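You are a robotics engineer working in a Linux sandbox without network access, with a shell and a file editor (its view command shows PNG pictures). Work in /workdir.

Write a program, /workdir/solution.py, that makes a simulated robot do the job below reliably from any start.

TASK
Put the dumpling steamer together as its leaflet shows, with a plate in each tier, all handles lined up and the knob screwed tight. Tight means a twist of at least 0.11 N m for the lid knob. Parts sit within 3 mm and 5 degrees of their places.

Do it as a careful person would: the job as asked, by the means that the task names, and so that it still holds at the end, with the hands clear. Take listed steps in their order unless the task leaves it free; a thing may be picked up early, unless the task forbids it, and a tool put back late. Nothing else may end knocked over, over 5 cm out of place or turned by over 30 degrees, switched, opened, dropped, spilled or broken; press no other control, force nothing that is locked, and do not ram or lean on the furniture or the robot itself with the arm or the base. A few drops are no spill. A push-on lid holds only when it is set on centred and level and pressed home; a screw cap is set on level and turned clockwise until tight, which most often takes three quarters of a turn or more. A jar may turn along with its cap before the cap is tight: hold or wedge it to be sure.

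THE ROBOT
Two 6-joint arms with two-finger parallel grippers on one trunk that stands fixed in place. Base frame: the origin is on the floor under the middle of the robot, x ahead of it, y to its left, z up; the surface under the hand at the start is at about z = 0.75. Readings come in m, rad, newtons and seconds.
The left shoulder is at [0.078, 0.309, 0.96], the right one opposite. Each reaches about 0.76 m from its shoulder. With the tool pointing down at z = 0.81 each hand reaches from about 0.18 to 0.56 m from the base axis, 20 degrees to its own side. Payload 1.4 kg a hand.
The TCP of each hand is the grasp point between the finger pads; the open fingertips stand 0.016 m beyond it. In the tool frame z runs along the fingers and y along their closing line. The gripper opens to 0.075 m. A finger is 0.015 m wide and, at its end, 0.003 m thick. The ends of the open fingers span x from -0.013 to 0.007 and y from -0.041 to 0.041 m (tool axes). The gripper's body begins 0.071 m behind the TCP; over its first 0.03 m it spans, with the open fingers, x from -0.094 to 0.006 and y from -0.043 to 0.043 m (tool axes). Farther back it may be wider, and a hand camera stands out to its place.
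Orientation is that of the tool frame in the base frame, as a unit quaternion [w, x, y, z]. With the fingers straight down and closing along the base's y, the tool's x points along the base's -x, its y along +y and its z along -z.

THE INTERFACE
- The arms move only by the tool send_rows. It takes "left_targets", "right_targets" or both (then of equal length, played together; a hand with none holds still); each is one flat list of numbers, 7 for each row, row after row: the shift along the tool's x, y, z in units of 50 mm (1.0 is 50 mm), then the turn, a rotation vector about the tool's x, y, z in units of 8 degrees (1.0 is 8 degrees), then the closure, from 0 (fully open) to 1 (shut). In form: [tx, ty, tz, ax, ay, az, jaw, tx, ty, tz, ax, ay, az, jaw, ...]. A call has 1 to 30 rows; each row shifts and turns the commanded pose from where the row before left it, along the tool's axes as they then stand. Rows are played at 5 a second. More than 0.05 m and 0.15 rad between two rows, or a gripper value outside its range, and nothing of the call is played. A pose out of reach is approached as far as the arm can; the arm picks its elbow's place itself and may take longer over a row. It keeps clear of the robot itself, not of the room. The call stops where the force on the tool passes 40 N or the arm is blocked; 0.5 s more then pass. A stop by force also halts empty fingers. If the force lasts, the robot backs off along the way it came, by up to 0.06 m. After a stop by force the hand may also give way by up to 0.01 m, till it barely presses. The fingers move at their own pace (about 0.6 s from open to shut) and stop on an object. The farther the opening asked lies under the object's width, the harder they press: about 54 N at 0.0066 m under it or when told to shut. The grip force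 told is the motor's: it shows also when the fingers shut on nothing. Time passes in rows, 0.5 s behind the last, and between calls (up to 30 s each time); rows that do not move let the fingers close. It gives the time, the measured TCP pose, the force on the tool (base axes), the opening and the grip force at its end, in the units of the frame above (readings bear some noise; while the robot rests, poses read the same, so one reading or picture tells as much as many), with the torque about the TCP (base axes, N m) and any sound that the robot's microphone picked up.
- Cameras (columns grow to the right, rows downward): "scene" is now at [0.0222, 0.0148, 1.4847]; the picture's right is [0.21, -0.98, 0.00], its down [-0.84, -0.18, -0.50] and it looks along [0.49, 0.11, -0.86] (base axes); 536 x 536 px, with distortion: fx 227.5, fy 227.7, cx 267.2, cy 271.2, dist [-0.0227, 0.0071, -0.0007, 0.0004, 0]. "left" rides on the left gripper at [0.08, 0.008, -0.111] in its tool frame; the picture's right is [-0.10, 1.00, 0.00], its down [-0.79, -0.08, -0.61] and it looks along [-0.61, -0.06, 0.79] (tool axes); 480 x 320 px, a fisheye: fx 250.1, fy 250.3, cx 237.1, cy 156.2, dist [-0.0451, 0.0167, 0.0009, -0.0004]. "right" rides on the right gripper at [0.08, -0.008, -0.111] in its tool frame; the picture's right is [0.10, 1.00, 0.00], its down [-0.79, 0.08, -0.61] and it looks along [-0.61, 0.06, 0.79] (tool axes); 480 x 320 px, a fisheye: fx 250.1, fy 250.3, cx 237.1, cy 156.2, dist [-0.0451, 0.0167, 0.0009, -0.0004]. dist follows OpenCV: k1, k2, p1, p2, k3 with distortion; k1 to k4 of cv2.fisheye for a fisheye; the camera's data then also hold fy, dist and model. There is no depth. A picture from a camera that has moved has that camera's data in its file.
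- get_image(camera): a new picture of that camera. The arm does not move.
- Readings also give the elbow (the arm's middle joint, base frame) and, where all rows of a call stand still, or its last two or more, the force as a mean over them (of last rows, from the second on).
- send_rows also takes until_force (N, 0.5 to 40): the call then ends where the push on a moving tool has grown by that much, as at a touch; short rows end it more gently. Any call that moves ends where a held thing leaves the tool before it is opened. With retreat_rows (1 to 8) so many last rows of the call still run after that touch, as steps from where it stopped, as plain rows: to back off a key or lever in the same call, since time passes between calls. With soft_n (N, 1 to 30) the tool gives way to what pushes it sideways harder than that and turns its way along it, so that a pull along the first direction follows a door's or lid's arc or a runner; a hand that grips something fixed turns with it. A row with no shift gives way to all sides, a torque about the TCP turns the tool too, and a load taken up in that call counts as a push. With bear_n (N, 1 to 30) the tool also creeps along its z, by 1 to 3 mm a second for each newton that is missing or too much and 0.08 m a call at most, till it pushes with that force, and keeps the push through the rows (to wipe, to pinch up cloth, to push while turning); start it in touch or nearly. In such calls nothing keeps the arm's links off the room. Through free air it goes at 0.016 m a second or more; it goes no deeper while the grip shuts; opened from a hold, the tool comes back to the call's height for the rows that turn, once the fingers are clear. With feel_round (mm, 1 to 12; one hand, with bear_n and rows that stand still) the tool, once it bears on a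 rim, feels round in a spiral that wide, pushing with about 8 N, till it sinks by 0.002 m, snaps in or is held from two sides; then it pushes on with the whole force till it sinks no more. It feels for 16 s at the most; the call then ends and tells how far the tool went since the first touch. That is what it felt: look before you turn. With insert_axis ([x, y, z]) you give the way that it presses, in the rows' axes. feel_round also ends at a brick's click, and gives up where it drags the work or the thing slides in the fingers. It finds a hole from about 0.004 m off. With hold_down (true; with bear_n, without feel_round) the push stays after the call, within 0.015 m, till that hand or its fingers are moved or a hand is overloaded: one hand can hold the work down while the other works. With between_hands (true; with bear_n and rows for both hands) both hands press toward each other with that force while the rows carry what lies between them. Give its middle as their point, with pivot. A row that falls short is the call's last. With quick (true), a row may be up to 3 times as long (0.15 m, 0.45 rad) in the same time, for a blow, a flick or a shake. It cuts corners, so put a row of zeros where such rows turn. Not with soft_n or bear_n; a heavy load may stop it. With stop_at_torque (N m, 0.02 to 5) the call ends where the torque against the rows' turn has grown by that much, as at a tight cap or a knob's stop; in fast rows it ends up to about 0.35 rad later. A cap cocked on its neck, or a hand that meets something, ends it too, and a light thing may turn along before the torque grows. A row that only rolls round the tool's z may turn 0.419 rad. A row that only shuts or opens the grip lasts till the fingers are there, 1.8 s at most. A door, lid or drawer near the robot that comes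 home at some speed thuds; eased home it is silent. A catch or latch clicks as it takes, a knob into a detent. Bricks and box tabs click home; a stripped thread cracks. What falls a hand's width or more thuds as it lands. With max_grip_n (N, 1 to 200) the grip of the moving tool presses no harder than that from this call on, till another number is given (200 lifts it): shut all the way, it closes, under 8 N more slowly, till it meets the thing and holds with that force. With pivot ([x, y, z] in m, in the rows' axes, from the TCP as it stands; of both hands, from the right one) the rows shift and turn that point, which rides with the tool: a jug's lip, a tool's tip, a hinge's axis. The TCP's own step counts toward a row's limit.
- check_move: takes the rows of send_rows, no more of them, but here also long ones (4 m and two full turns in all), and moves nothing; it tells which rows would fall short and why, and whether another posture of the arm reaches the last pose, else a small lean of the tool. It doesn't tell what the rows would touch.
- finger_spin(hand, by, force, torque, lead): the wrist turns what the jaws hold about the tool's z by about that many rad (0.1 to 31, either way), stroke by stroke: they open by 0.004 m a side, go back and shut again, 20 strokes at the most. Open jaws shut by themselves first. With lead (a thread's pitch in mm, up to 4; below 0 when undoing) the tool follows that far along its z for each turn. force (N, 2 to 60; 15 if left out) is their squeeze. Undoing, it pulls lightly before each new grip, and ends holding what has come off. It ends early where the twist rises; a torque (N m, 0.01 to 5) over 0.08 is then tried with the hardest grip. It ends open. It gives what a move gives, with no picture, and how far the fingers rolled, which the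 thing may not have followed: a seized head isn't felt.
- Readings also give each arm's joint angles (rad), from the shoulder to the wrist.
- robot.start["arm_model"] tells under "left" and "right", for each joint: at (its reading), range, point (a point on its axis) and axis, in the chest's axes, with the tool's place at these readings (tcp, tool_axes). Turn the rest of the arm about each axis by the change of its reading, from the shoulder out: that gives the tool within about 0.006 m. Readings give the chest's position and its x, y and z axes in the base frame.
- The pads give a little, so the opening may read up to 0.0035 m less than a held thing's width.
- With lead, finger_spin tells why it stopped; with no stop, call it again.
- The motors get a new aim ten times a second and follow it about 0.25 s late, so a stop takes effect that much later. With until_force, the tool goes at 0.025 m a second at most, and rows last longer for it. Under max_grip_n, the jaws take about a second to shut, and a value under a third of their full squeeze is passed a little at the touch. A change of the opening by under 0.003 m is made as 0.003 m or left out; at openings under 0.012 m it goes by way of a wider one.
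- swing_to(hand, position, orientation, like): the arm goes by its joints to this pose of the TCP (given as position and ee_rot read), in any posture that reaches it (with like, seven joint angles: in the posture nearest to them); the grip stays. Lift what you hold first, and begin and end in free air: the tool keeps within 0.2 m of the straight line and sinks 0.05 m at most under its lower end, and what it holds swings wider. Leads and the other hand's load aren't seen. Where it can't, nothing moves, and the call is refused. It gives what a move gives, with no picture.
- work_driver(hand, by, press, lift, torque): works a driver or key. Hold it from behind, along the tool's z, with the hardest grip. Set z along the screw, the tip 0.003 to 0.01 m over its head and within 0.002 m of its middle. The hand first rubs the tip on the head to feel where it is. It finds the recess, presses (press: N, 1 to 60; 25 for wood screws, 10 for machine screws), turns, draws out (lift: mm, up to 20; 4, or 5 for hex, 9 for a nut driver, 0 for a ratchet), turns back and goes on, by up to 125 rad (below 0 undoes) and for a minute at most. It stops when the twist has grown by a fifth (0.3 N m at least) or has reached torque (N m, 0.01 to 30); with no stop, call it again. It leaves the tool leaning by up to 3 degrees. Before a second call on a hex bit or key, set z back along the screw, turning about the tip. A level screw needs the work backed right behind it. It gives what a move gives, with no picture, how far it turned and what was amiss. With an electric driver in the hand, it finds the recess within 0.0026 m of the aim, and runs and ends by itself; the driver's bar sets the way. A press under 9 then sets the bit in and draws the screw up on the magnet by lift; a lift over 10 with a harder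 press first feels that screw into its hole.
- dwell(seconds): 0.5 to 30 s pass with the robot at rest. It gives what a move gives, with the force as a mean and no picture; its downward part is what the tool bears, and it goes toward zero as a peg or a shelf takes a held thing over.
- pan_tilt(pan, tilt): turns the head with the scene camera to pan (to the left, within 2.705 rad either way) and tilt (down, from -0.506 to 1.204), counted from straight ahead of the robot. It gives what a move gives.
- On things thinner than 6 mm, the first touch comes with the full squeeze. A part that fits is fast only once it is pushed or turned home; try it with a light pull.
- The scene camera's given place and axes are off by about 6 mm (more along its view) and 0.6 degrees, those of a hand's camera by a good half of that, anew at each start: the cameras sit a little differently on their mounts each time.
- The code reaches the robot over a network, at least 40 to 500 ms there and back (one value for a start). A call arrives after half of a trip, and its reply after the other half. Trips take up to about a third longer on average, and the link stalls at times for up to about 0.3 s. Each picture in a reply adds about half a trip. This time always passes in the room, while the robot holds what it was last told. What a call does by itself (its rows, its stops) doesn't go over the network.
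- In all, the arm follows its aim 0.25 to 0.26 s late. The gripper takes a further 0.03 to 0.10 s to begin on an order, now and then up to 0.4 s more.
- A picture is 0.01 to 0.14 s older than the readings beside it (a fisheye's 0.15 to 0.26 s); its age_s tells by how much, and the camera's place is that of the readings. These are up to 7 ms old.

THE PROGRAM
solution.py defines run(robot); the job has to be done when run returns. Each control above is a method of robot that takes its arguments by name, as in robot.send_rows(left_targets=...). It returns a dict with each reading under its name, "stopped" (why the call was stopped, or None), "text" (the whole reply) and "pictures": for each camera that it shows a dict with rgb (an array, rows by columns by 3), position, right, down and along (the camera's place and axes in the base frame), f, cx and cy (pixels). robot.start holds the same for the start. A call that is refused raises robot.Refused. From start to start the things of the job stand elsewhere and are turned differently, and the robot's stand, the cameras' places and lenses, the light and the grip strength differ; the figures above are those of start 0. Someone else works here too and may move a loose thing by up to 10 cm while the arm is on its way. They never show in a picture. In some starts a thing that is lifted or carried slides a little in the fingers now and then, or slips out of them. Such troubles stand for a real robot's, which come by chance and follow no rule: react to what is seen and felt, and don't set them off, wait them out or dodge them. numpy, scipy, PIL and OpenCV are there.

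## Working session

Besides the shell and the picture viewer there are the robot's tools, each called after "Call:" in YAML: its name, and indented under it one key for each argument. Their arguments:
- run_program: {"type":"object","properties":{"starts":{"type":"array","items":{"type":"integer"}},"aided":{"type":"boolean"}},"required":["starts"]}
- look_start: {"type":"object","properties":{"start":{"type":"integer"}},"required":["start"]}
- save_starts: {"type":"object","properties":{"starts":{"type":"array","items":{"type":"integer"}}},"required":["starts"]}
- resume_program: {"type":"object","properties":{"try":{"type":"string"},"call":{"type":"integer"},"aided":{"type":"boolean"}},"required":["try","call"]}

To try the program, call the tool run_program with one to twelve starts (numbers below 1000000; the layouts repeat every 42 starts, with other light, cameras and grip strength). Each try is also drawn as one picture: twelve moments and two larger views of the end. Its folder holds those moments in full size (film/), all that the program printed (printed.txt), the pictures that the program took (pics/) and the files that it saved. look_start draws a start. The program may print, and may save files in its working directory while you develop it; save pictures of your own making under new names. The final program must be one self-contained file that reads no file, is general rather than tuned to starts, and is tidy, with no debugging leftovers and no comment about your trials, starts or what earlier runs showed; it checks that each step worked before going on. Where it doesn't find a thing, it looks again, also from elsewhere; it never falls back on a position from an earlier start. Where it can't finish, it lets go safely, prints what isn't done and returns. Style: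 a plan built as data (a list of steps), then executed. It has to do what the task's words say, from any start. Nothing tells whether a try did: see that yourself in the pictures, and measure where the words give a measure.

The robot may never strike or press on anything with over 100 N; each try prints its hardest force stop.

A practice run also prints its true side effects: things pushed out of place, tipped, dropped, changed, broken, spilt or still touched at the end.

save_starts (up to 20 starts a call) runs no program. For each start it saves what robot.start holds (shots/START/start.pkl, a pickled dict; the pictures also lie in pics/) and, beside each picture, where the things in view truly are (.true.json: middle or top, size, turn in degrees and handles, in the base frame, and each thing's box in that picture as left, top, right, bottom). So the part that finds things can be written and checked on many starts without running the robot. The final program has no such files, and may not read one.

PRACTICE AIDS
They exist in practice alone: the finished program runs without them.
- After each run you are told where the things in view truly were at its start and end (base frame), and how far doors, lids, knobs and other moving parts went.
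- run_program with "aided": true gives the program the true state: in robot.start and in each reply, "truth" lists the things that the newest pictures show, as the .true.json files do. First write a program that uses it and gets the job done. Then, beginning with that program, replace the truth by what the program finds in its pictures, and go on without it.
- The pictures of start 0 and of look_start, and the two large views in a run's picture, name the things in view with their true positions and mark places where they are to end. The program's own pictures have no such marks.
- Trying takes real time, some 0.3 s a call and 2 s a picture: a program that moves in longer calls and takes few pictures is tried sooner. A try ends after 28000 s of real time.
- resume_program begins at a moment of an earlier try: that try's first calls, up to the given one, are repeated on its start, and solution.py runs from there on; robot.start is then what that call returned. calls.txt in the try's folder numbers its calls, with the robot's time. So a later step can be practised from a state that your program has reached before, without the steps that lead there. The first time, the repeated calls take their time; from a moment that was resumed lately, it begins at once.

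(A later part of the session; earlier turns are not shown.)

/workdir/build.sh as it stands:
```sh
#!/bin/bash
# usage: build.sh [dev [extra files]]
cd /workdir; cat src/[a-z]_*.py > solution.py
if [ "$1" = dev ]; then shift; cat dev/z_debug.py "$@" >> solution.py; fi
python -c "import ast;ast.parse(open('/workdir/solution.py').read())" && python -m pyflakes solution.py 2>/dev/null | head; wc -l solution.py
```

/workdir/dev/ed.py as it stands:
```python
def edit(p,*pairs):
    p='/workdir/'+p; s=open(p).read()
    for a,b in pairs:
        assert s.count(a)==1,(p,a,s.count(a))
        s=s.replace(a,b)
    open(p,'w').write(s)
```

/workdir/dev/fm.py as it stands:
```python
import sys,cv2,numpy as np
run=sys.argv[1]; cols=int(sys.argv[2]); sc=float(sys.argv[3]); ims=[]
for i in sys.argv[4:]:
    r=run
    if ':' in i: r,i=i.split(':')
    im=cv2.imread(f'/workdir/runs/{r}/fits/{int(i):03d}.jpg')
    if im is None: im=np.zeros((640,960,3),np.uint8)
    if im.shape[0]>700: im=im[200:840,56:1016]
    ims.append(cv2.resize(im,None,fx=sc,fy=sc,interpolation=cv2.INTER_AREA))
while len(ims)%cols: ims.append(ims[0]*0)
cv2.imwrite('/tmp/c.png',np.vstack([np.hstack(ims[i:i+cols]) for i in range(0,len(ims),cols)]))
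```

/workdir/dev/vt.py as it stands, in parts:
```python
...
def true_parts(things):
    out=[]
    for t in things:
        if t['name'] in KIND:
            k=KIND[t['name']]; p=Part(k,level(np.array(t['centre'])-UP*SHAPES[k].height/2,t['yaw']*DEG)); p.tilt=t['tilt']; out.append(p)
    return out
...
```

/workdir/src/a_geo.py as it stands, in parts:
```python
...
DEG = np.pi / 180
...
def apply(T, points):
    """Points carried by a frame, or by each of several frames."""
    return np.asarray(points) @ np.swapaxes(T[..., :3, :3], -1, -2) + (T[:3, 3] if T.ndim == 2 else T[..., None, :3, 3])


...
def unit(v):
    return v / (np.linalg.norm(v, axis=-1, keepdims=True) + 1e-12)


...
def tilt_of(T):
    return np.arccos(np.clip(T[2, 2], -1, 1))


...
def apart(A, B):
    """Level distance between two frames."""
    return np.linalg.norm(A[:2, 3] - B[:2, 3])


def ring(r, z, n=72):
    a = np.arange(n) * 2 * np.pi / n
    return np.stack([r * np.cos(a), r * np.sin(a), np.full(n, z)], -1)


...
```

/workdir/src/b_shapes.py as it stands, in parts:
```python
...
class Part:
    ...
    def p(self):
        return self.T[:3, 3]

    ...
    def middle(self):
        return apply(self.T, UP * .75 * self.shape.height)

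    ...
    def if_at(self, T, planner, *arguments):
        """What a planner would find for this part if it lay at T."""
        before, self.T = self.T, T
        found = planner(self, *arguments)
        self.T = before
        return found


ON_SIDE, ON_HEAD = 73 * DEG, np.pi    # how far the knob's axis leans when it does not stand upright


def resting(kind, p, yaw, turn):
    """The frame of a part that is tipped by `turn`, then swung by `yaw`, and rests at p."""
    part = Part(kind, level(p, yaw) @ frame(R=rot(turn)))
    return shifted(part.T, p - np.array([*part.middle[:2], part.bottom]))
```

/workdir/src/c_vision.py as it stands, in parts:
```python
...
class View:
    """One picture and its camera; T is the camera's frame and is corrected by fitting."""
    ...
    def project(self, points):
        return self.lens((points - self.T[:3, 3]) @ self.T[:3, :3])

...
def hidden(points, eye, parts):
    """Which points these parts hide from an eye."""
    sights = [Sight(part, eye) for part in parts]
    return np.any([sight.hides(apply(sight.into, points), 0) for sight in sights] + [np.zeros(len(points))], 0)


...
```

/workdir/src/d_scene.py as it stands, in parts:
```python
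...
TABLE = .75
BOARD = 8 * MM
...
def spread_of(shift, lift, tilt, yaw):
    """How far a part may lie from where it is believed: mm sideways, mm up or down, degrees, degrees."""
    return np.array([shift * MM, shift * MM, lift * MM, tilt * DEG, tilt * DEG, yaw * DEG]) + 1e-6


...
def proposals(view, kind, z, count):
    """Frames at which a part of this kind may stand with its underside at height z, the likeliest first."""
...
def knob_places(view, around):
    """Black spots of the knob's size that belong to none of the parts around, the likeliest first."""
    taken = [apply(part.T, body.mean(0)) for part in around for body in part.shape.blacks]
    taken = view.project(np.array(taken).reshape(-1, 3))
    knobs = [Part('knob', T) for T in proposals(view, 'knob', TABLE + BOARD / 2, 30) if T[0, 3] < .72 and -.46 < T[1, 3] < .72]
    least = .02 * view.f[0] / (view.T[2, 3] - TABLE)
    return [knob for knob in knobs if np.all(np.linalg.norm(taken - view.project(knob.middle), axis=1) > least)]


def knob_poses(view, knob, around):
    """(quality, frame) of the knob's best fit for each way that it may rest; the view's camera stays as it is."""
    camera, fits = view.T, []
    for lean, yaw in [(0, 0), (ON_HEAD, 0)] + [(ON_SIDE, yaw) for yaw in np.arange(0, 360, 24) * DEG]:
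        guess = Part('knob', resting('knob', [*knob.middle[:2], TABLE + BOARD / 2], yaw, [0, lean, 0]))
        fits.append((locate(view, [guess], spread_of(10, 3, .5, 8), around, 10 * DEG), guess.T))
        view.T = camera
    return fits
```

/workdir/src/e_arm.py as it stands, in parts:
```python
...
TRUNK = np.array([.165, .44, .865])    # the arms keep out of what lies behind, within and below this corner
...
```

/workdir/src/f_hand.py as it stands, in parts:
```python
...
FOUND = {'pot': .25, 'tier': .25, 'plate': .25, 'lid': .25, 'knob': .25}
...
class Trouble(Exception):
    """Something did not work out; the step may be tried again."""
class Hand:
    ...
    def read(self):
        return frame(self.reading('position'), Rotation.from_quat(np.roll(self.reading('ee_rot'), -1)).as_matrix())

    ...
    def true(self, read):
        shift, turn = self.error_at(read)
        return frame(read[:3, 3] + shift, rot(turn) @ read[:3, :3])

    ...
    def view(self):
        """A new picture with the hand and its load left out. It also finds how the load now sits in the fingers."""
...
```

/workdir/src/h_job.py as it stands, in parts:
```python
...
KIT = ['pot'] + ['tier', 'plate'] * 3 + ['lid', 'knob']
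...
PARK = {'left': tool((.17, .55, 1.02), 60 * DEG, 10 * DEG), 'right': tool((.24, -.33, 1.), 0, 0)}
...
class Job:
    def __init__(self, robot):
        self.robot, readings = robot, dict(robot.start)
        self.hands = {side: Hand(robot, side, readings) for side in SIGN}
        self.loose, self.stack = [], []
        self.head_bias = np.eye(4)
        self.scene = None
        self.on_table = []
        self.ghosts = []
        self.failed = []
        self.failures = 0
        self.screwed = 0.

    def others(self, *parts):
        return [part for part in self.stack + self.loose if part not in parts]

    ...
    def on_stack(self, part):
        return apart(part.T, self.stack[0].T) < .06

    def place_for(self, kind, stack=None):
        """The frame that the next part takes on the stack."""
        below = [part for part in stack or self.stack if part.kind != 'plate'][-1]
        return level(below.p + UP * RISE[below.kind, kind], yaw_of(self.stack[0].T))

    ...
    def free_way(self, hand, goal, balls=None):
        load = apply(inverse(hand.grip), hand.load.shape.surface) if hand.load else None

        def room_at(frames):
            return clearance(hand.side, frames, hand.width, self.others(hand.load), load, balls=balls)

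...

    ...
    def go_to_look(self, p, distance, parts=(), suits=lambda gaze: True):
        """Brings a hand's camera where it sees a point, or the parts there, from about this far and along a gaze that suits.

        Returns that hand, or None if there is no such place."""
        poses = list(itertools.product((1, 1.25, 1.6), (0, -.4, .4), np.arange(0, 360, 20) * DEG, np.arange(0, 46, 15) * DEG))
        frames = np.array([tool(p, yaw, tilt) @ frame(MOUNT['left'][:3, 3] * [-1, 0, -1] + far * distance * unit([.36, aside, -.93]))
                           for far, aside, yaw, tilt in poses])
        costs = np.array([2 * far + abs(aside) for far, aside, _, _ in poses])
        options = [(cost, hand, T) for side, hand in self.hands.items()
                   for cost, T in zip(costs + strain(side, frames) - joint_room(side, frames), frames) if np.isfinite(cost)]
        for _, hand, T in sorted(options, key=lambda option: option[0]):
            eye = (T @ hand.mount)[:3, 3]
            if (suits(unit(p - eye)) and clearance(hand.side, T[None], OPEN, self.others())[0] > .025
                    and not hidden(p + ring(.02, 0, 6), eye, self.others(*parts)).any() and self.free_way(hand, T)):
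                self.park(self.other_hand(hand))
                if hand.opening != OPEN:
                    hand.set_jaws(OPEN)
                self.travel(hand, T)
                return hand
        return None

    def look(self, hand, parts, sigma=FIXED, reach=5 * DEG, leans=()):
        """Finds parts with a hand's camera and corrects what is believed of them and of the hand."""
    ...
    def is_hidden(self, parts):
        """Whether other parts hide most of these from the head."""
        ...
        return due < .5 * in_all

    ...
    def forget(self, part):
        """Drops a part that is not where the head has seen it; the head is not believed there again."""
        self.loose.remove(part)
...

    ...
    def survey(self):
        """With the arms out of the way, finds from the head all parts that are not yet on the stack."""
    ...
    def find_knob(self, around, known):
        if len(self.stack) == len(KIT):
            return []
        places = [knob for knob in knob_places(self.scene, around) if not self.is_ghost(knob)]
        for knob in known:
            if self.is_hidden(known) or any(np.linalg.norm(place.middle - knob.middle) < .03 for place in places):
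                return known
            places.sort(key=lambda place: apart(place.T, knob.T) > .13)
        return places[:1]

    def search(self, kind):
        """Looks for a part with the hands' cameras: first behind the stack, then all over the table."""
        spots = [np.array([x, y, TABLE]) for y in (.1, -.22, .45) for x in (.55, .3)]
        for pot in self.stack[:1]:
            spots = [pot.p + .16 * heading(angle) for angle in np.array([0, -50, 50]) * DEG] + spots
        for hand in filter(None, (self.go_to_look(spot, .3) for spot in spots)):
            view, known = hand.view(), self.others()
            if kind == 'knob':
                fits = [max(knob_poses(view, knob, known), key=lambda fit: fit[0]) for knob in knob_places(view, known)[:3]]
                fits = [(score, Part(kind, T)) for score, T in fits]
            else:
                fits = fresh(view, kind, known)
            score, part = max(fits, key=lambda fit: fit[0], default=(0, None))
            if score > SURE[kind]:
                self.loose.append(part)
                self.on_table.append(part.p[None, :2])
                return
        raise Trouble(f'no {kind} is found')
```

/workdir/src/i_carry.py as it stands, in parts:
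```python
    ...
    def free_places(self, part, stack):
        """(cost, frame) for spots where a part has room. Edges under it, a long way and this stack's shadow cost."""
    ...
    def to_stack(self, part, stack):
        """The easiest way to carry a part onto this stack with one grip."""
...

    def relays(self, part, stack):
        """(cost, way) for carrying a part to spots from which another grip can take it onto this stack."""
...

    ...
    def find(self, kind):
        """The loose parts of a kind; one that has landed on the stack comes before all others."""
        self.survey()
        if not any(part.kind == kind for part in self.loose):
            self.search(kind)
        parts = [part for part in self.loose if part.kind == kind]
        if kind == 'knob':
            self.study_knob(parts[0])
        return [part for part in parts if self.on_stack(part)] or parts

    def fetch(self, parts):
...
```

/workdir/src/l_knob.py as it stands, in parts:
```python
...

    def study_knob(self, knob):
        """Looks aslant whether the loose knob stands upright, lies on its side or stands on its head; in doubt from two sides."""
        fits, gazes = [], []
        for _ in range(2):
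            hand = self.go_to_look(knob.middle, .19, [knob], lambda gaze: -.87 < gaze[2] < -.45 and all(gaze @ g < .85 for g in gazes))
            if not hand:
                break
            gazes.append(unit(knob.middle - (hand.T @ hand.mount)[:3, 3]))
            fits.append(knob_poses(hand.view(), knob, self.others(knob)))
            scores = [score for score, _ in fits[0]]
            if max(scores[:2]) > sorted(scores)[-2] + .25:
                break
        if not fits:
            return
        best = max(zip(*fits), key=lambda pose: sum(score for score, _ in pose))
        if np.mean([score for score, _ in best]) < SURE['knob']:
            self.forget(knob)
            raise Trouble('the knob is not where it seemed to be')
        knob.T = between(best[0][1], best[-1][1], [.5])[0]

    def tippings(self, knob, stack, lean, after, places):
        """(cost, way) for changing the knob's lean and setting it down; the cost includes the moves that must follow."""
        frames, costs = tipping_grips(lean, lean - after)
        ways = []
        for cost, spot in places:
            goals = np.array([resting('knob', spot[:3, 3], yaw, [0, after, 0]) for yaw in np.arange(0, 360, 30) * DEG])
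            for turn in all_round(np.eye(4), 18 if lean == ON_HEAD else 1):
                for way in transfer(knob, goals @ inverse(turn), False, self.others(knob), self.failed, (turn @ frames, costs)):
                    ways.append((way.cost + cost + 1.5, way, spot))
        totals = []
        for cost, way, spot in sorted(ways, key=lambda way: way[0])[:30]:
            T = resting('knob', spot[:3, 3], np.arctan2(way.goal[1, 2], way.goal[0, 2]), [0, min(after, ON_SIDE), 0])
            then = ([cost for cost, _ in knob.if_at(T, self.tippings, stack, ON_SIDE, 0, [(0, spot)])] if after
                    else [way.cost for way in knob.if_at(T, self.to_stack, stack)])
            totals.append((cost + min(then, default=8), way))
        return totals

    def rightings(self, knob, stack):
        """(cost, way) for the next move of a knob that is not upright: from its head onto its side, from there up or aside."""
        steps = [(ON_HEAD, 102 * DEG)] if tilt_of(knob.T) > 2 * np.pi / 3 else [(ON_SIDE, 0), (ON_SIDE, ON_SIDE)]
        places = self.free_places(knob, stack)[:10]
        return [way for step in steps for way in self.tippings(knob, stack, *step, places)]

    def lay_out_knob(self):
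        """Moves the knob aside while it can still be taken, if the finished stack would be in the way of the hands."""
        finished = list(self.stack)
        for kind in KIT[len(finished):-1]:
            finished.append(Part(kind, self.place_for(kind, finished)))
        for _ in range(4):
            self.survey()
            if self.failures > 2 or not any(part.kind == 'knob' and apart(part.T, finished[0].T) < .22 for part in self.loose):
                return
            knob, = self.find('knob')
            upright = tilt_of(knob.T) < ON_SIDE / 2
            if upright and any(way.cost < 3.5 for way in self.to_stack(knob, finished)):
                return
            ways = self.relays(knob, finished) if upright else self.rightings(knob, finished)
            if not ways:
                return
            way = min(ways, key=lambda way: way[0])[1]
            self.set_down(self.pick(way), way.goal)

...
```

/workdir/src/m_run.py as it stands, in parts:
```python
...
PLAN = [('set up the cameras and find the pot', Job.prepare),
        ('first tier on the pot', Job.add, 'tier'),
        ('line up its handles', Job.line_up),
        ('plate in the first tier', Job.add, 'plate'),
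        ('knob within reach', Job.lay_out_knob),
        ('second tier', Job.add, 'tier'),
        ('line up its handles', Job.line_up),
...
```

```bash
cd /workdir && for s in 21 34 20 23; do echo == $s; sed -n '/STEP knob within/,/DONE knob within/p; /STEP knob on/,$p' runs/026_start$s/trace.txt | grep 'STEP\|POSES\|PLAN\|TROUBLE\|go_to_look\|knob err\|jaws 0' | cut -c1-185 | head -42; done
```

```text
== 21
 125.6 c72 STEP knob within reach
 401.1 c222 STEP knob on the stud
 414.1 c225 right travel<go_to_look n1 to [274 -87 829] off [-0.5  1.2  0.5] 0.4 F [-2.4 -1.1 -0.2] Tz -0.02 
 414.1 c226   pic77 POSES -13 16 -2 -10 -8 -14 -12 -10 -14 -9 -15 -14 -3 1 6 14 10 knob err [-5.7 -0.4  2.9] yaw 0.0 tilt 180.0/180
 423.1 c227 right travel<go_to_look n3 to [207 -33 828] off [ 0.2 -0.8 -0.5] 0.3 F [-0.7 -0.7 -0.4] Tz 0.03 
 423.1 c228   pic78 POSES -27 -29 -25 -33 -37 -35 -28 -28 -28 -31 -28 -24 -28 -35 -35 -32 -24 knob err [10.5  1.3  7.8] yaw 0.0 tilt 73.0/180
 423.1 c228 TROUBLE the knob is not where it seemed to be study_knob<find<mount_knob
 433.6 c232     [168 475 754] knob err [-43.5 580.0   4.0] yaw 0.0 tilt 0.0/180
 437.8 c234 left travel<go_to_look n1 to [135 539 826] off [ 0.4 -1.1  0.6] 0.4 F [0.1 0.1 0.5] Tz 0.01 
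 437.8 c235   pic80 POSES -18 -7 16 -16 -29 -17 -6 -13 -25 -2 -7 -19 -14 -9 -23 -29 11 knob err [-58.0 591.5   5.0] yaw 0.0 tilt 72.9/180
 446.0 c236 left travel<go_to_look n1 to [228 511 829] off [ 0.1 -1.4  0.4] 0.4 F [-0.9  0.9 -0.3] Tz -0.03 
 446.0 c237   pic81 POSES -21 -19 -21 -24 -30 -10 -15 -31 -30 -17 -16 -38 -32 -23 -18 -23 -21 knob err [-41.2 558.5   5.7] yaw 0.0 tilt 73.0/180
 446.0 c237 TROUBLE the knob is not where it seemed to be study_knob<find<mount_knob
 456.3 c241     [400 142 754] knob err [189.0 247.5   4.0] yaw 0.0 tilt 0.0/180
 456.3 c241 TROUBLE no knob is within reach plan_transfer<fetch<mount_knob
 456.3 c242     [400 142 754] knob err [189.0 247.5   4.0] yaw 0.0 tilt 0.0/180
 456.3 c242 TROUBLE no knob is within reach plan_transfer<fetch<mount_knob
 456.3 c243     [400 142 754] knob err [189.0 247.5   4.0] yaw 0.0 tilt 0.0/180
 456.3 c243 TROUBLE no knob is within reach plan_transfer<fetch<mount_knob
 456.3 c243 STEP hands clear
== 34
 149.1 c72 STEP knob within reach
 556.2 c271 STEP knob on the stud
 568.9 c274 right travel<go_to_look n1 to [ 389 -332  839] off [-3.2  5.7  3.5] 1.7 F [-1.9  3.9  4.1] Tz -0.29 
 568.9 c275   pic90 POSES 13 76 5 8 12 10 3 18 -0 11 26 25 24 13 7 6 2 knob err [-3.8  4.6  1.4] yaw 0.0 tilt 179.9/180
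 568.9 c275 PLAN knob right final False cost 0.0 from [ 420.0 -324.0  775.0] to [299.0 -35.0 775.0] tilt 45 yaw -59 -> -60
 580.7 c278   pic91 look<pick<fetch q 0.76 (0+49) moved 14.3 1.0 knob err [-2.7  3.3 -0.9] yaw 0.0 tilt 180.0/180 [0.1s]
 583.3 c280   pic92 look<pick<fetch q 0.79 (0+57) moved 1.6 1.2 knob err [-2.5  3.2 -1.1] yaw 0.0 tilt 179.8/180 [0.1s]
 586.6 c282   pic93 look<pick<fetch q 0.74 (0+62) moved 1.3 0.9 knob err [-2.3  3.1 -1.2] yaw 0.0 tilt 179.6/180 [0.1s]
 591.2 c286   pic94 look<pick<fetch q 0.76 (0+61) moved 0.7 0.2 knob err [-2.3  3.2 -1.1] yaw 0.0 tilt 179.6/180 [0.1s]
 594.2 c287 right jaws 0 -> 30.2 21.2
 628.5 c301 left travel<go_to_look n3 to [278   2 836] off [-0.9  0.4  1.6] 0.2 F [ 0.2 -0.2  0.6] Tz 0.06 
 628.5 c302   pic98 POSES 9 46 3 16 28 19 37 52 36 8 2 -0 13 22 13 13 9 knob err [ 2.0 -4.3 -5.5] yaw 0.0 tilt 73.0/97
 646.6 c306 right travel<go_to_look n1 to [287 -43 832] off [ 0.7 -1.8 -2.2] 0.6 F [-1.3 -2.3 -0.7] Tz -0.01 
 646.6 c307   pic99 POSES 1 23 -4 15 12 -1 20 22 25 1 7 6 45 38 30 18 12 knob err [ 3.5 11.2 -7.9] yaw 0.0 tilt 73.0/97
 646.6 c307 TROUBLE the knob is not where it seemed to be study_knob<find<fetch
 658.6 c311     [170 480 754] knob err [-120.0  504.0   -8.0] yaw 0.0 tilt 0.0/97
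 662.2 c312 left travel<go_to_look n1 to [116 528 826] off [-0.6 -1.6  0.1] 0.4 F [1.6 0.0 1.2] Tz 0.04 
 662.2 c313   pic101 POSES -13 -13 -3 -1 -31 -24 -10 -17 -16 -15 -10 -18 -12 -18 -23 -23 -20 knob err [-109.3  517.2   -5.3] yaw 0.0 tilt 73.0/97
 671.0 c314 left travel<go_to_look n1 to [209 542 825] off [-1.3  1.0 -0.8] 0.2 F [-1.4 -2.6 -0.1] Tz 0.02 
 671.0 c315   pic102 POSES -11 -12 0 -5 -4 -12 -14 -13 -23 -18 -22 -13 1 -12 -16 -9 -12 knob err [-136.6  510.7   -5.5] yaw 0.0 tilt 73.0/97
 671.0 c315 TROUBLE the knob is not where it seemed to be study_knob<find<mount_knob
 682.7 c319     [345 110 754] knob err [ 55.0 134.0  -8.0] yaw 0.0 tilt 0.0/97
 694.1 c321 left travel<go_to_look n3 to [289  74 827] off [ 3.8  1.8 -1.3] 0.4 F [-1.3  0.8  1.6] Tz 0.06 
 694.1 c322   pic104 POSES -17 -30 -31 -42 -36 -32 -29 -29 -27 -19 -18 -14 -43 -22 -19 -29 -33 knob err [ 81.8 138.6  -3.7] yaw 0.0 tilt 73.0/97
 703.1 c323 left travel<go_to_look n3 to [288  88 867] off [-0.4 -1.0  1.3] 0.5 F [ 0.0  1.6 -0.1] Tz -0.02 
 703.1 c324   pic105 POSES -23 -28 -24 -22 -29 -37 -42 -21 -23 -22 -21 -17 -16 -18 -27 -35 -37 knob err [ 75.4 128.3  -3.7] yaw 0.0 tilt 73.0/97
 703.1 c324 TROUBLE the knob is not where it seemed to be study_knob<find<mount_knob
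 715.9 c328     [433 215 754] knob err [142.5 239.0  -8.0] yaw 0.0 tilt 0.0/97
 715.9 c328 TROUBLE no knob is within reach plan_transfer<fetch<mount_knob
 715.9 c329     [433 215 754] knob err [142.5 239.0  -8.0] yaw 0.0 tilt 0.0/97
 715.9 c329 TROUBLE no knob is within reach plan_transfer<fetch<mount_knob
 715.9 c329 STEP hands clear
== 20
 146.2 c74 STEP knob within reach
 159.2 c78 right travel<go_to_look n3 to [208  -1 828] off [ 1.3 -0.4 -0.5] 0.4 F [ 1.8  2.0 -0.3] Tz 0.02 
 159.2 c79   pic28 POSES -27 -30 -24 -25 -31 -32 -33 -30 -24 -30 -29 -31 -26 -28 -34 -37 -35 knob err [ 7.3 20.2  8.7] yaw 0.0 tilt 73.0/0
 169.9 c80 right travel<go_to_look n3 to [234  19 866] off [-0.9  0.7  0.7] 0.6 F [-2.5 -1.3  0.1] Tz 0.00 
 169.9 c81   pic29 POSES 38 -1 10 -6 -12 -15 2 21 4 -14 -10 -11 -1 7 8 7 9 knob err [-3.2 -1.4  2.9] yaw 0.0 tilt 0.0/0
 169.9 c81 TROUBLE the knob is not where it seemed to be study_knob<find<lay_out_knob
 183.2 c85     [450 177 754] knob err [241.0 106.5   4.0] yaw 0.0 tilt 0.0/0
 183.2 c86     [450 177 754] knob err [241.0 106.5   4.0] yaw 0.0 tilt 0.0/0
 190.4 c88 left travel<go_to_look n1 to [418 243 824] off [ 0.8  0.8 -1.9] 0.6 F [-6.2  1.3  0.2] Tz 0.02 
 190.4 c89   pic32 POSES -25 -27 -30 -17 -18 2 -12 -25 -25 -30 -29 -25 -20 -33 -20 -21 -25 knob err [232.4  73.2   6.9] yaw 0.0 tilt 73.0/0
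 201.6 c90 left travel<go_to_look n3 to [515 201 824] off [-2.9 -1.0 -2.9] 0.9 F [ 4.1  0.5 -0.3] Tz 0.00 
 201.6 c91   pic33 POSES -29 -26 -30 -30 -26 -28 -27 -29 -29 -34 -36 -31 -29 -29 -34 -32 -30 knob err [236.3 100.7   6.7] yaw 0.0 tilt 73.0/0
 201.6 c91 TROUBLE the knob is not where it seemed to be study_knob<find<lay_out_knob
 215.1 c95     [695 320 754] knob err [486.0 249.0   4.0] yaw 0.0 tilt 0.0/0
 503.9 c240 STEP knob on the stud
 518.4 c244 left travel<go_to_look n1 to [586 318 909] off [ 2.5 -1.6  1.8] 0.7 F [-6.0 -0.4 -1.4] Tz 0.05 
 518.4 c245   pic85 POSES -2 -2 -5 -5 -3 3 7 -1 5 5 -2 -8 0 4 -10 -3 -5 knob err [514.5 213.2   9.1] yaw 0.0 tilt 73.0/0
 518.4 c245 TROUBLE the knob is not where it seemed to be study_knob<find<mount_knob
 529.6 c249     [363  95 754] knob err [153.5  24.0   4.0] yaw 0.0 tilt 0.0/0
 529.6 c249 TROUBLE no knob is within reach plan_transfer<fetch<mount_knob
 529.6 c250     [363  95 754] knob err [153.5  24.0   4.0] yaw 0.0 tilt 0.0/0
 529.6 c250 TROUBLE no knob is within reach plan_transfer<fetch<mount_knob
 529.6 c251     [363  95 754] knob err [153.5  24.0   4.0] yaw 0.0 tilt 0.0/0
 529.6 c251 TROUBLE no knob is within reach plan_transfer<fetch<mount_knob
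 529.6 c252     [363  95 754] knob err [153.5  24.0   4.0] yaw 0.0 tilt 0.0/0
 529.6 c252 TROUBLE no knob is within reach plan_transfer<fetch<mount_knob
 529.6 c252 STEP hands clear
== 23
 169.7 c81 STEP knob within reach
 691.4 c331 STEP knob on the stud
 699.3 c333 TROUBLE no knob is within reach plan_transfer<fetch<mount_knob
 699.3 c334     [535 132 754] knob err [-77.0  -1.5   4.0] yaw 0.0 tilt 0.0/0
 699.3 c334 TROUBLE no knob is within reach plan_transfer<fetch<mount_knob
 699.3 c335     [535 132 754] knob err [-77.0  -1.5   4.0] yaw 0.0 tilt 0.0/0
 699.3 c335 TROUBLE no knob is within reach plan_transfer<fetch<mount_knob
 699.3 c336     [535 132 754] knob err [-77.0  -1.5   4.0] yaw 0.0 tilt 0.0/0
 699.3 c336 TROUBLE no knob is within reach plan_transfer<fetch<mount_knob
 699.3 c337     [535 132 754] knob err [-77.0  -1.5   4.0] yaw 0.0 tilt 0.0/0
 699.3 c337 TROUBLE no knob is within reach plan_transfer<fetch<mount_knob
 699.3 c337 STEP hands clear
```

```bash
cd /workdir && python dev/fm.py 026_start21 3 .5 77 78 026_start20:28 026_start20:29 026_start34:98 026_start34:99; grep -n -A8 'STEP knob within' runs/026_start23/trace.txt | cut -c1-200; grep -n 'knob err\|knob$' runs/026_start23/trace.txt | head
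```

```text
152: 169.7 c81 STEP knob within reach
153- 176.5 c82 left travel<park n3 to [ 171  551 1016] off [ 0.9  1.0 -3.6] 0.8 F [-1.0 -0.6 -0.7] Tz -0.04 
154- 176.5 c83 SURVEY stack 3 pot err [0.2 1.0 0.0] yaw -0.4 tilt 0.0/0
155- 176.5 c84 SURVEY stack 3 pot err [0.2 1.0 0.0] yaw -0.4 tilt 0.0/0
156- 176.5 c84 DONE knob within reach
157- 176.5 c84 STEP second tier
158- 176.5 c85 SURVEY stack 3 pot err [0.2 1.0 0.0] yaw -0.4 tilt 0.0/0
159- 176.5 c85 PLAN tier left final True cost 0.0 from [539.0 392.0 754.0] to [475.0 169.0 852.0] tilt 15 yaw -33 -> -60
160- 188.4 c86 left jaws 22 -> 21.4 0.0
17:   9.8 c8     [610 140 754] knob err [-2.0  6.0  4.0] yaw 0.0 tilt 0.0/0
39:  35.7 c17     [608 135 754] knob err [-4.5  1.0  4.0] yaw 0.0 tilt 0.0/0
104: 114.1 c52     [535 132 754] knob err [-77.0  -1.5   4.0] yaw 0.0 tilt 0.0/0
354: 430.2 c200     [535 132 754] knob
378: 462.0 c215     [535 132 754] knob err [-77.0  -1.5   4.0] yaw 0.0 tilt 0.0/0
481: 586.1 c278     [535 132 754] knob
578: 699.3 c333 TROUBLE no knob is within reach plan_transfer<fetch<mount_knob
580: 699.3 c334     [535 132 754] knob err [-77.0  -1.5   4.0] yaw 0.0 tilt 0.0/0
581: 699.3 c334 TROUBLE no knob is within reach plan_transfer<fetch<mount_knob
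583: 699.3 c335     [535 132 754] knob err [-77.0  -1.5   4.0] yaw 0.0 tilt 0.0/0
```

View /tmp/c.png

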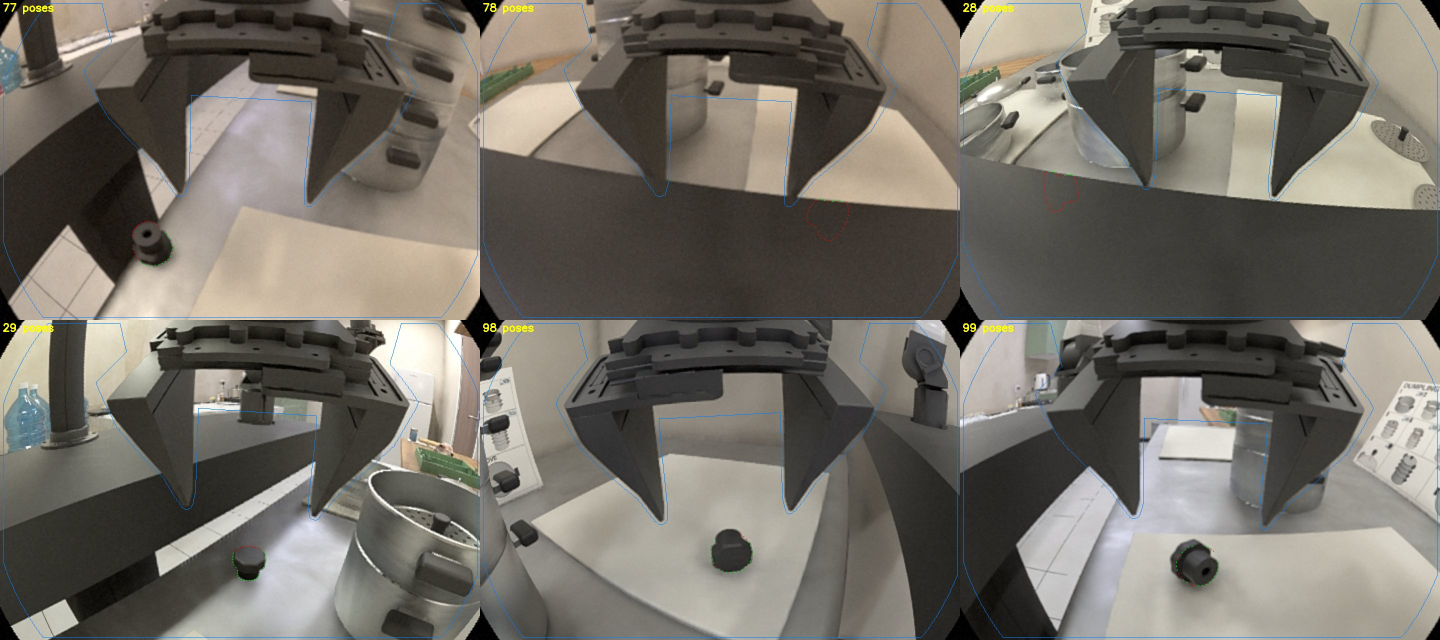

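```bash
cd /workdir && cat > /tmp/e.py <<'EOF'
exec(open('dev/ed.py').read())
edit('src/b_shapes.py',
('''ON_SIDE, ON_HEAD = 73 * DEG, np.pi    # how far the knob's axis leans when it does not stand upright
''','''ON_SIDE, ON_RIM, ON_HEAD = 71 * DEG, 97 * DEG, np.pi    # how far the knob's axis leans when it does not stand upright
'''))
edit('src/d_scene.py',
('''    knobs = [Part('knob', T) for T in proposals(view, 'knob', TABLE + BOARD / 2, 30) if T[0, 3] < .72 and -.46 < T[1, 3] < .72]
    least = .02 * view.f[0] / (view.T[2, 3] - TABLE)
    return [knob for knob in knobs if np.all(np.linalg.norm(taken - view.project(knob.middle), axis=1) > least)]
''','''    knobs = [Part('knob', T) for T in proposals(view, 'knob', TABLE + BOARD / 2, 30) if .185 < T[0, 3] < .72 and -.46 < T[1, 3] < .72]
    least = .02 * view.f[0] / (view.T[2, 3] - TABLE)
    return [knob for knob in knobs if np.all(np.linalg.norm(taken - view.project(knob.middle), axis=1) > least)
            and not hidden(knob.middle[None], view.T[:3, 3], around).any()]
'''),
('''[(ON_SIDE, yaw) for yaw in np.arange(0, 360, 24) * DEG]:''','''list(itertools.product((ON_SIDE, ON_RIM), np.arange(0, 360, 30) * DEG)):'''),
('spread_of(10, 3, .5, 8), around, 10 * DEG)','spread_of(10, 3, .5, 12), around, 10 * DEG)'))
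edit('src/h_job.py',
('''            if self.is_hidden(known) or any(np.linalg.norm(place.middle - knob.middle) < .03 for place in places):
                return known
            places.sort(key=lambda place: apart(place.T, knob.T) > .13)
        return places[:1]
''','''            places = [place for place in places if apart(place.T, knob.T) < .13]
            if (not places or any(np.linalg.norm(place.middle - knob.middle) < .03 for place in places)
                    or hidden(knob.middle + ring(.025, -.01, 6), self.scene.T[:3, 3], around).any()):
                return known
        return places[:1]
'''),
('''                    and not hidden(p + ring(.02, 0, 6), eye, self.others(*parts)).any() and self.free_way(hand, T)):
''','''                    and (np.linspace(eye, p, 30) > TRUNK)[:, [0, 2]].any(1).all()
                    and not hidden(p + ring(.02, 0, 6), eye, self.others(*parts)).any() and self.free_way(hand, T)):
'''),
('''                self.on_table.append(part.p[None, :2])
                return
        raise Trouble(f'no {kind} is found')
''','''                self.on_table.append(part.p[None, :2])
                return
'''),
('''        spots = [np.array([x, y, TABLE]) for y in (.1, -.22, .45) for x in (.55, .3)]
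''','''        self.ghosts = []
        spots = [np.array([x, y, TABLE]) for y in (.1, -.22, .45) for x in (.55, .3)]
'''))
edit('src/i_carry.py',
('''        self.survey()
        if not any(part.kind == kind for part in self.loose):
            self.search(kind)
        parts = [part for part in self.loose if part.kind == kind]
        if kind == 'knob':
            self.study_knob(parts[0])
        return [part for part in parts if self.on_stack(part)] or parts
''','''        for look in [self.survey] * 3 + [lambda: self.search(kind)]:
            look()
            parts = [part for part in self.loose if part.kind == kind]
            if parts and (kind != 'knob' or self.study_knob(parts[0])):
                return [part for part in parts if self.on_stack(part)] or parts
        raise Trouble(f'no {kind} is found')
'''))
edit('src/m_run.py',
('''        self.survey()
        if not any(part.kind == 'pot' for part in self.loose):
            self.search('pot')
        parts = [part for part in self.loose if part.kind != 'knob']
        pots = [part for part in parts if part.kind == 'pot']
''','''        pots = self.find('pot')
        parts = [part for part in self.loose if part.kind != 'knob']
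'''),
("        ('knob within reach', Job.lay_out_knob),\n",""),
("        ('first tier on the pot'","        ('knob within reach', Job.lay_out_knob),\n        ('first tier on the pot'"))
s=open('src/l_knob.py').read()
a=s.index('    def study_knob'); b=s.index('    def tippings')
s=s[:a]+'''    def study_knob(self, knob):
        """Looks aslant at the loose knob, in doubt from several sides, to tell how it rests. Returns whether it is there."""
        def suits(gaze):
            before_table = (knob.middle + .04 * gaze)[0] > min(.2, knob.middle[0] - .01)
            return before_table and -.87 < gaze[2] < -.45 and all(gaze @ other < .85 for other in gazes)

        gazes, scores, frames = [], [], []
        while len(gazes) < 3 and (hand := self.go_to_look(knob.middle, .19, [knob], suits)):
            gazes.append(unit(knob.middle - (hand.T @ hand.mount)[:3, 3]))
            for kept, found in zip((scores, frames), zip(*knob_poses(hand.view(), knob, self.others(knob)))):
                kept.append(found)
            totals = np.maximum(scores, 0).sum(0)
            best = totals.argmax()
            rival = max(total for total, T in zip(totals, frames[0]) if T[:3, 2] @ frames[0][best][:3, 2] < .75)
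            if totals[best] > rival + .22 or (len(gazes) > 1 and totals[best] < FOUND['knob']):
                break
        if not gazes or np.max(scores, 0)[best] < FOUND['knob'] + .05:
            self.forget(knob)
            return False
        knob.T = frames[np.argmax(scores, 0)[best]][best]
        return True

'''+s[b:]
open('src/l_knob.py','w').write(s)
edit('src/l_knob.py',
('''        steps = [(ON_HEAD, 102 * DEG)] if tilt_of(knob.T) > 2 * np.pi / 3 else [(ON_SIDE, 0), (ON_SIDE, ON_SIDE)]
        places = self.free_places(knob, stack)[:10]
        return [way for step in steps for way in self.tippings(knob, stack, *step, places)]
''','''        lean = min((ON_SIDE, ON_RIM, ON_HEAD), key=lambda lean: abs(lean - tilt_of(knob.T)))
        afters = [max(lean - 83 * DEG, 0)] + [lean] * (lean < ON_HEAD)
        places = self.free_places(knob, stack)[:10]
        return [way for after in afters for way in self.tippings(knob, stack, lean, after, places)]
'''),
('''            T = resting('knob', spot[:3, 3], np.arctan2(way.goal[1, 2], way.goal[0, 2]), [0, min(after, ON_SIDE), 0])
            then = ([cost for cost, _ in knob.if_at(T, self.tippings, stack, ON_SIDE, 0, [(0, spot)])] if after
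''','''            lies = after >= ON_SIDE
            T = resting('knob', spot[:3, 3], np.arctan2(way.goal[1, 2], way.goal[0, 2]), [0, lies * ON_SIDE, 0])
            then = ([cost for cost, _ in knob.if_at(T, self.tippings, stack, ON_SIDE, 0, [(0, spot)])] if lies
'''),
('''        """Moves the knob aside while it can still be taken, if the finished stack would be in the way of the hands."""
''','''        """Finds the knob. It is moved aside now if the finished stack would be in the way of the hands."""
'''),
('''        for _ in range(4):
            self.survey()
            if self.failures > 2 or not any(part.kind == 'knob' and apart(part.T, finished[0].T) < .22 for part in self.loose):
                return
            knob, = self.find('knob')
            upright = tilt_of(knob.T) < ON_SIDE / 2
            if upright and any(way.cost < 3.5 for way in self.to_stack(knob, finished)):
                return
''','''        for _ in range(4 if self.failures < 3 else 0):
            knob, = self.find('knob')
            upright = tilt_of(knob.T) < ON_SIDE / 2
            if apart(knob.T, finished[0].T) > .22 or (upright and any(way.cost < 3.5 for way in self.to_stack(knob, finished))):
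                return
'''))
EOF
python /tmp/e.py && cat > dev/x6.py <<'EOF'
exec(open('/workdir/dev/vt.py').read())
exec(''.join(open(f).read() for f in sorted(glob.glob('/workdir/src/*.py'))))
import time
for n in map(int,sys.argv[1:]):
    class R: start=pickle.load(open(f'/workdir/shots/{n}/start.pkl','rb'))
    j=Job(R); tr=json.load(open(f'/workdir/shots/{n}/pics/000_scene.true.json')); tr=tr['things'] if isinstance(tr,dict) else tr
    parts=true_parts(tr); j.stack=[p for p in parts if p.kind=='pot']; j.loose=[p for p in parts if p.kind!='pot']
    j.on_table=[apply(p.T,ring(.06,0,8))[:,:2] for p in parts if p.kind!='knob']; j.scene=View(R.start['pictures']['scene'])
    for s,h in j.hands.items():
        h.readings[s+'_position']=PARK[s][:3,3]; h.readings[s+'_ee_rot']=np.roll(Rotation.from_matrix(PARK[s][:3,:3]).as_quat(),1)
    ks=[p for p in j.loose if p.kind=='knob']
    if not ks: print(n,'knob not in truth'); continue
    knob=ks[0]; pl=knob_places(j.scene,j.others(knob)); rank=[i for i,p in enumerate(pl) if apart(p.T,knob.T)<.025]
    if knob.tilt>170: knob.T=resting('knob',knob.p,0,[0,np.pi,0])
    got=[]; j.travel=lambda h,T: got.append(T); gazes=[]
    def suits(gaze):
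        before_table = (knob.middle + .04 * gaze)[0] > min(.2, knob.middle[0] - .01)
        return before_table and -.87 < gaze[2] < -.45 and all(gaze @ other < .85 for other in gazes)
    ds=[]
    while len(gazes)<3 and (h:=j.go_to_look(knob.middle,.19,[knob],suits)):
        e=knob.middle-(got[-1]@h.mount)[:3,3]; gazes.append(unit(e)); ds.append(round(np.linalg.norm(e),2))
    fin=list(j.stack)
    for kind in KIT[1:-1]: fin.append(Part(kind,j.place_for(kind,fin)))
    d=apart(knob.T,fin[0].T); s=f'{n} knob {knob.p[:2]} d {d:.2f} tilt {knob.tilt} rank {rank} of {len(pl)} views {np.array(ds)}'
    if d<.22:
        c=[w.cost for w in j.to_stack(knob,fin)]; s+=f' direct {np.array(c)}'
        if not c or c[0]>3.5:
            t=time.time(); w=j.relays(knob,fin); s+=f' relays {[(round(float(c),1),x.side,x.goal[:2,3]) for c,x in sorted(w,key=lambda a:a[0])[:1]]} {time.time()-t:.0f}s'
    print(s,flush=True)
EOF
(python dev/x6.py $(seq 0 19) > /tmp/a.txt & python dev/x6.py $(seq 20 39) > /tmp/b.txt; wait); cat /tmp/a.txt /tmp/b.txt
```

```text
0 knob [ 0.49 -0.27] d 0.43 tilt 0 rank [] of 8 views [0.19 0.19 0.19]
1 knob [ 0.57 -0.35] d 0.43 tilt 0 rank [] of 14 views [0.19 0.19]
2 knob [ 0.43 -0.29] d 0.35 tilt 0 rank [0] of 12 views [0.19 0.19 0.19]
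3 knob [ 0.32 -0.24] d 0.44 tilt 0 rank [0] of 10 views [0.19 0.19 0.19]
4 knob [ 0.53 -0.28] d 0.41 tilt 0 rank [] of 13 views [0.19 0.19 0.19]
5 knob [ 0.57 -0.23] d 0.36 tilt 0 rank [0] of 11 views [0.19 0.19 0.19]
6 knob [ 0.55 -0.35] d 0.45 tilt 0 rank [] of 12 views [0.19 0.19]
7 knob [ 0.28 -0.22] d 0.37 tilt 0 rank [0] of 9 views [0.19 0.19 0.19]
8 knob [ 0.57 -0.26] d 0.41 tilt 0 rank [8] of 18 views [0.19 0.19 0.19]
9 knob [ 0.59 -0.25] d 0.43 tilt 0 rank [] of 11 views [0.19 0.19 0.19]
10 knob [ 0.45 -0.25] d 0.37 tilt 0 rank [0] of 9 views [0.19 0.19 0.19]
11 knob [ 0.47 -0.2 ] d 0.37 tilt 0 rank [0] of 11 views [0.19 0.19 0.19]
12 knob [ 0.4  -0.26] d 0.36 tilt 0 rank [0] of 11 views [0.19 0.19 0.19]
13 knob [0.53 0.08] d 0.17 tilt 0 rank [0] of 8 views [0.19 0.19 0.19] direct [0.16]
14 knob [ 0.4  -0.26] d 0.36 tilt 0 rank [0] of 14 views [0.19 0.19 0.19]
15 knob [0.35 0.11] d 0.18 tilt 0 rank [0] of 13 views [0.19 0.19 0.19] direct [0.72]
16 knob [ 0.6  -0.21] d 0.40 tilt 0 rank [0] of 14 views [0.19 0.19 0.19]
17 knob [0.34 0.12] d 0.14 tilt 0 rank [0] of 14 views [0.19 0.19 0.19] direct [0.42]
18 knob [0.27 0.15] d 0.15 tilt 0 rank [0] of 7 views [0.19 0.19 0.19] direct [0.56]
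19 knob [ 0.52 -0.09] d 0.26 tilt 0 rank [0] of 13 views [0.19 0.19 0.19]
20 knob [0.21 0.07] d 0.16 tilt 0 rank [0] of 11 views [0.19 0.19 0.24] direct [] relays [(2.7, 'right', array([ 0.48, -0.07]))] 4s
21 knob [ 0.21 -0.1 ] d 0.28 tilt 180 rank [0] of 14 views [0.19 0.19 0.24]
22 knob [ 0.58 -0.34] d 0.41 tilt 0 rank [0] of 15 views [0.19 0.19]
23 knob [0.61 0.13] d 0.14 tilt 0 rank [0] of 11 views [0.19 0.24 0.19] direct [] relays [(4.0, 'left', array([0.32, 0.26]))] 2s
24 knob [ 0.6  -0.23] d 0.41 tilt 0 rank [] of 10 views [0.19 0.19 0.19]
25 knob [ 0.52 -0.23] d 0.35 tilt 0 rank [8] of 12 views [0.19 0.19 0.19]
26 knob [ 0.41 -0.09] d 0.27 tilt 0 rank [0] of 12 views [0.19 0.19 0.19]
27 knob [ 0.39 -0.36] d 0.45 tilt 0 rank [0] of 9 views [0.19 0.19 0.19]
28 knob [0.28 0.04] d 0.17 tilt 0 rank [0] of 8 views [0.19 0.19 0.19] direct [0.21]
29 knob [ 0.52 -0.27] d 0.38 tilt 0 rank [] of 11 views [0.19 0.19 0.19]
30 knob [ 0.56 -0.25] d 0.42 tilt 0 rank [] of 12 views [0.19 0.19 0.19]
31 knob [ 0.54 -0.19] d 0.36 tilt 0 rank [] of 6 views [0.19 0.19 0.19]
32 knob [0.58 0.1 ] d 0.15 tilt 0 rank [0] of 11 views [0.19 0.24 0.23] direct [0.71]
33 knob [ 0.45 -0.31] d 0.42 tilt 0 rank [0] of 10 views [0.19 0.19 0.19]
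34 knob [ 0.42 -0.33] d 0.49 tilt 180 rank [0] of 12 views [0.19 0.19 0.19]
35 knob [ 0.51 -0.27] d 0.40 tilt 0 rank [] of 15 views [0.19 0.19 0.19]
36 knob [ 0.51 -0.22] d 0.39 tilt 0 rank [0] of 11 views [0.19 0.19 0.19]
37 knob [0.58 0.04] d 0.20 tilt 0 rank [0] of 16 views [0.19 0.24 0.3 ] direct [1.02]
38 knob [ 0.57 -0.19] d 0.37 tilt 0 rank [] of 7 views [0.19 0.19 0.19]
39 knob [ 0.4 -0. ] d 0.17 tilt 0 rank [0] of 8 views [0.19 0.19 0.19] direct [0.17]
```

```bash
cd /workdir && ./build.sh dev
```

```text
2043 solution.py
```

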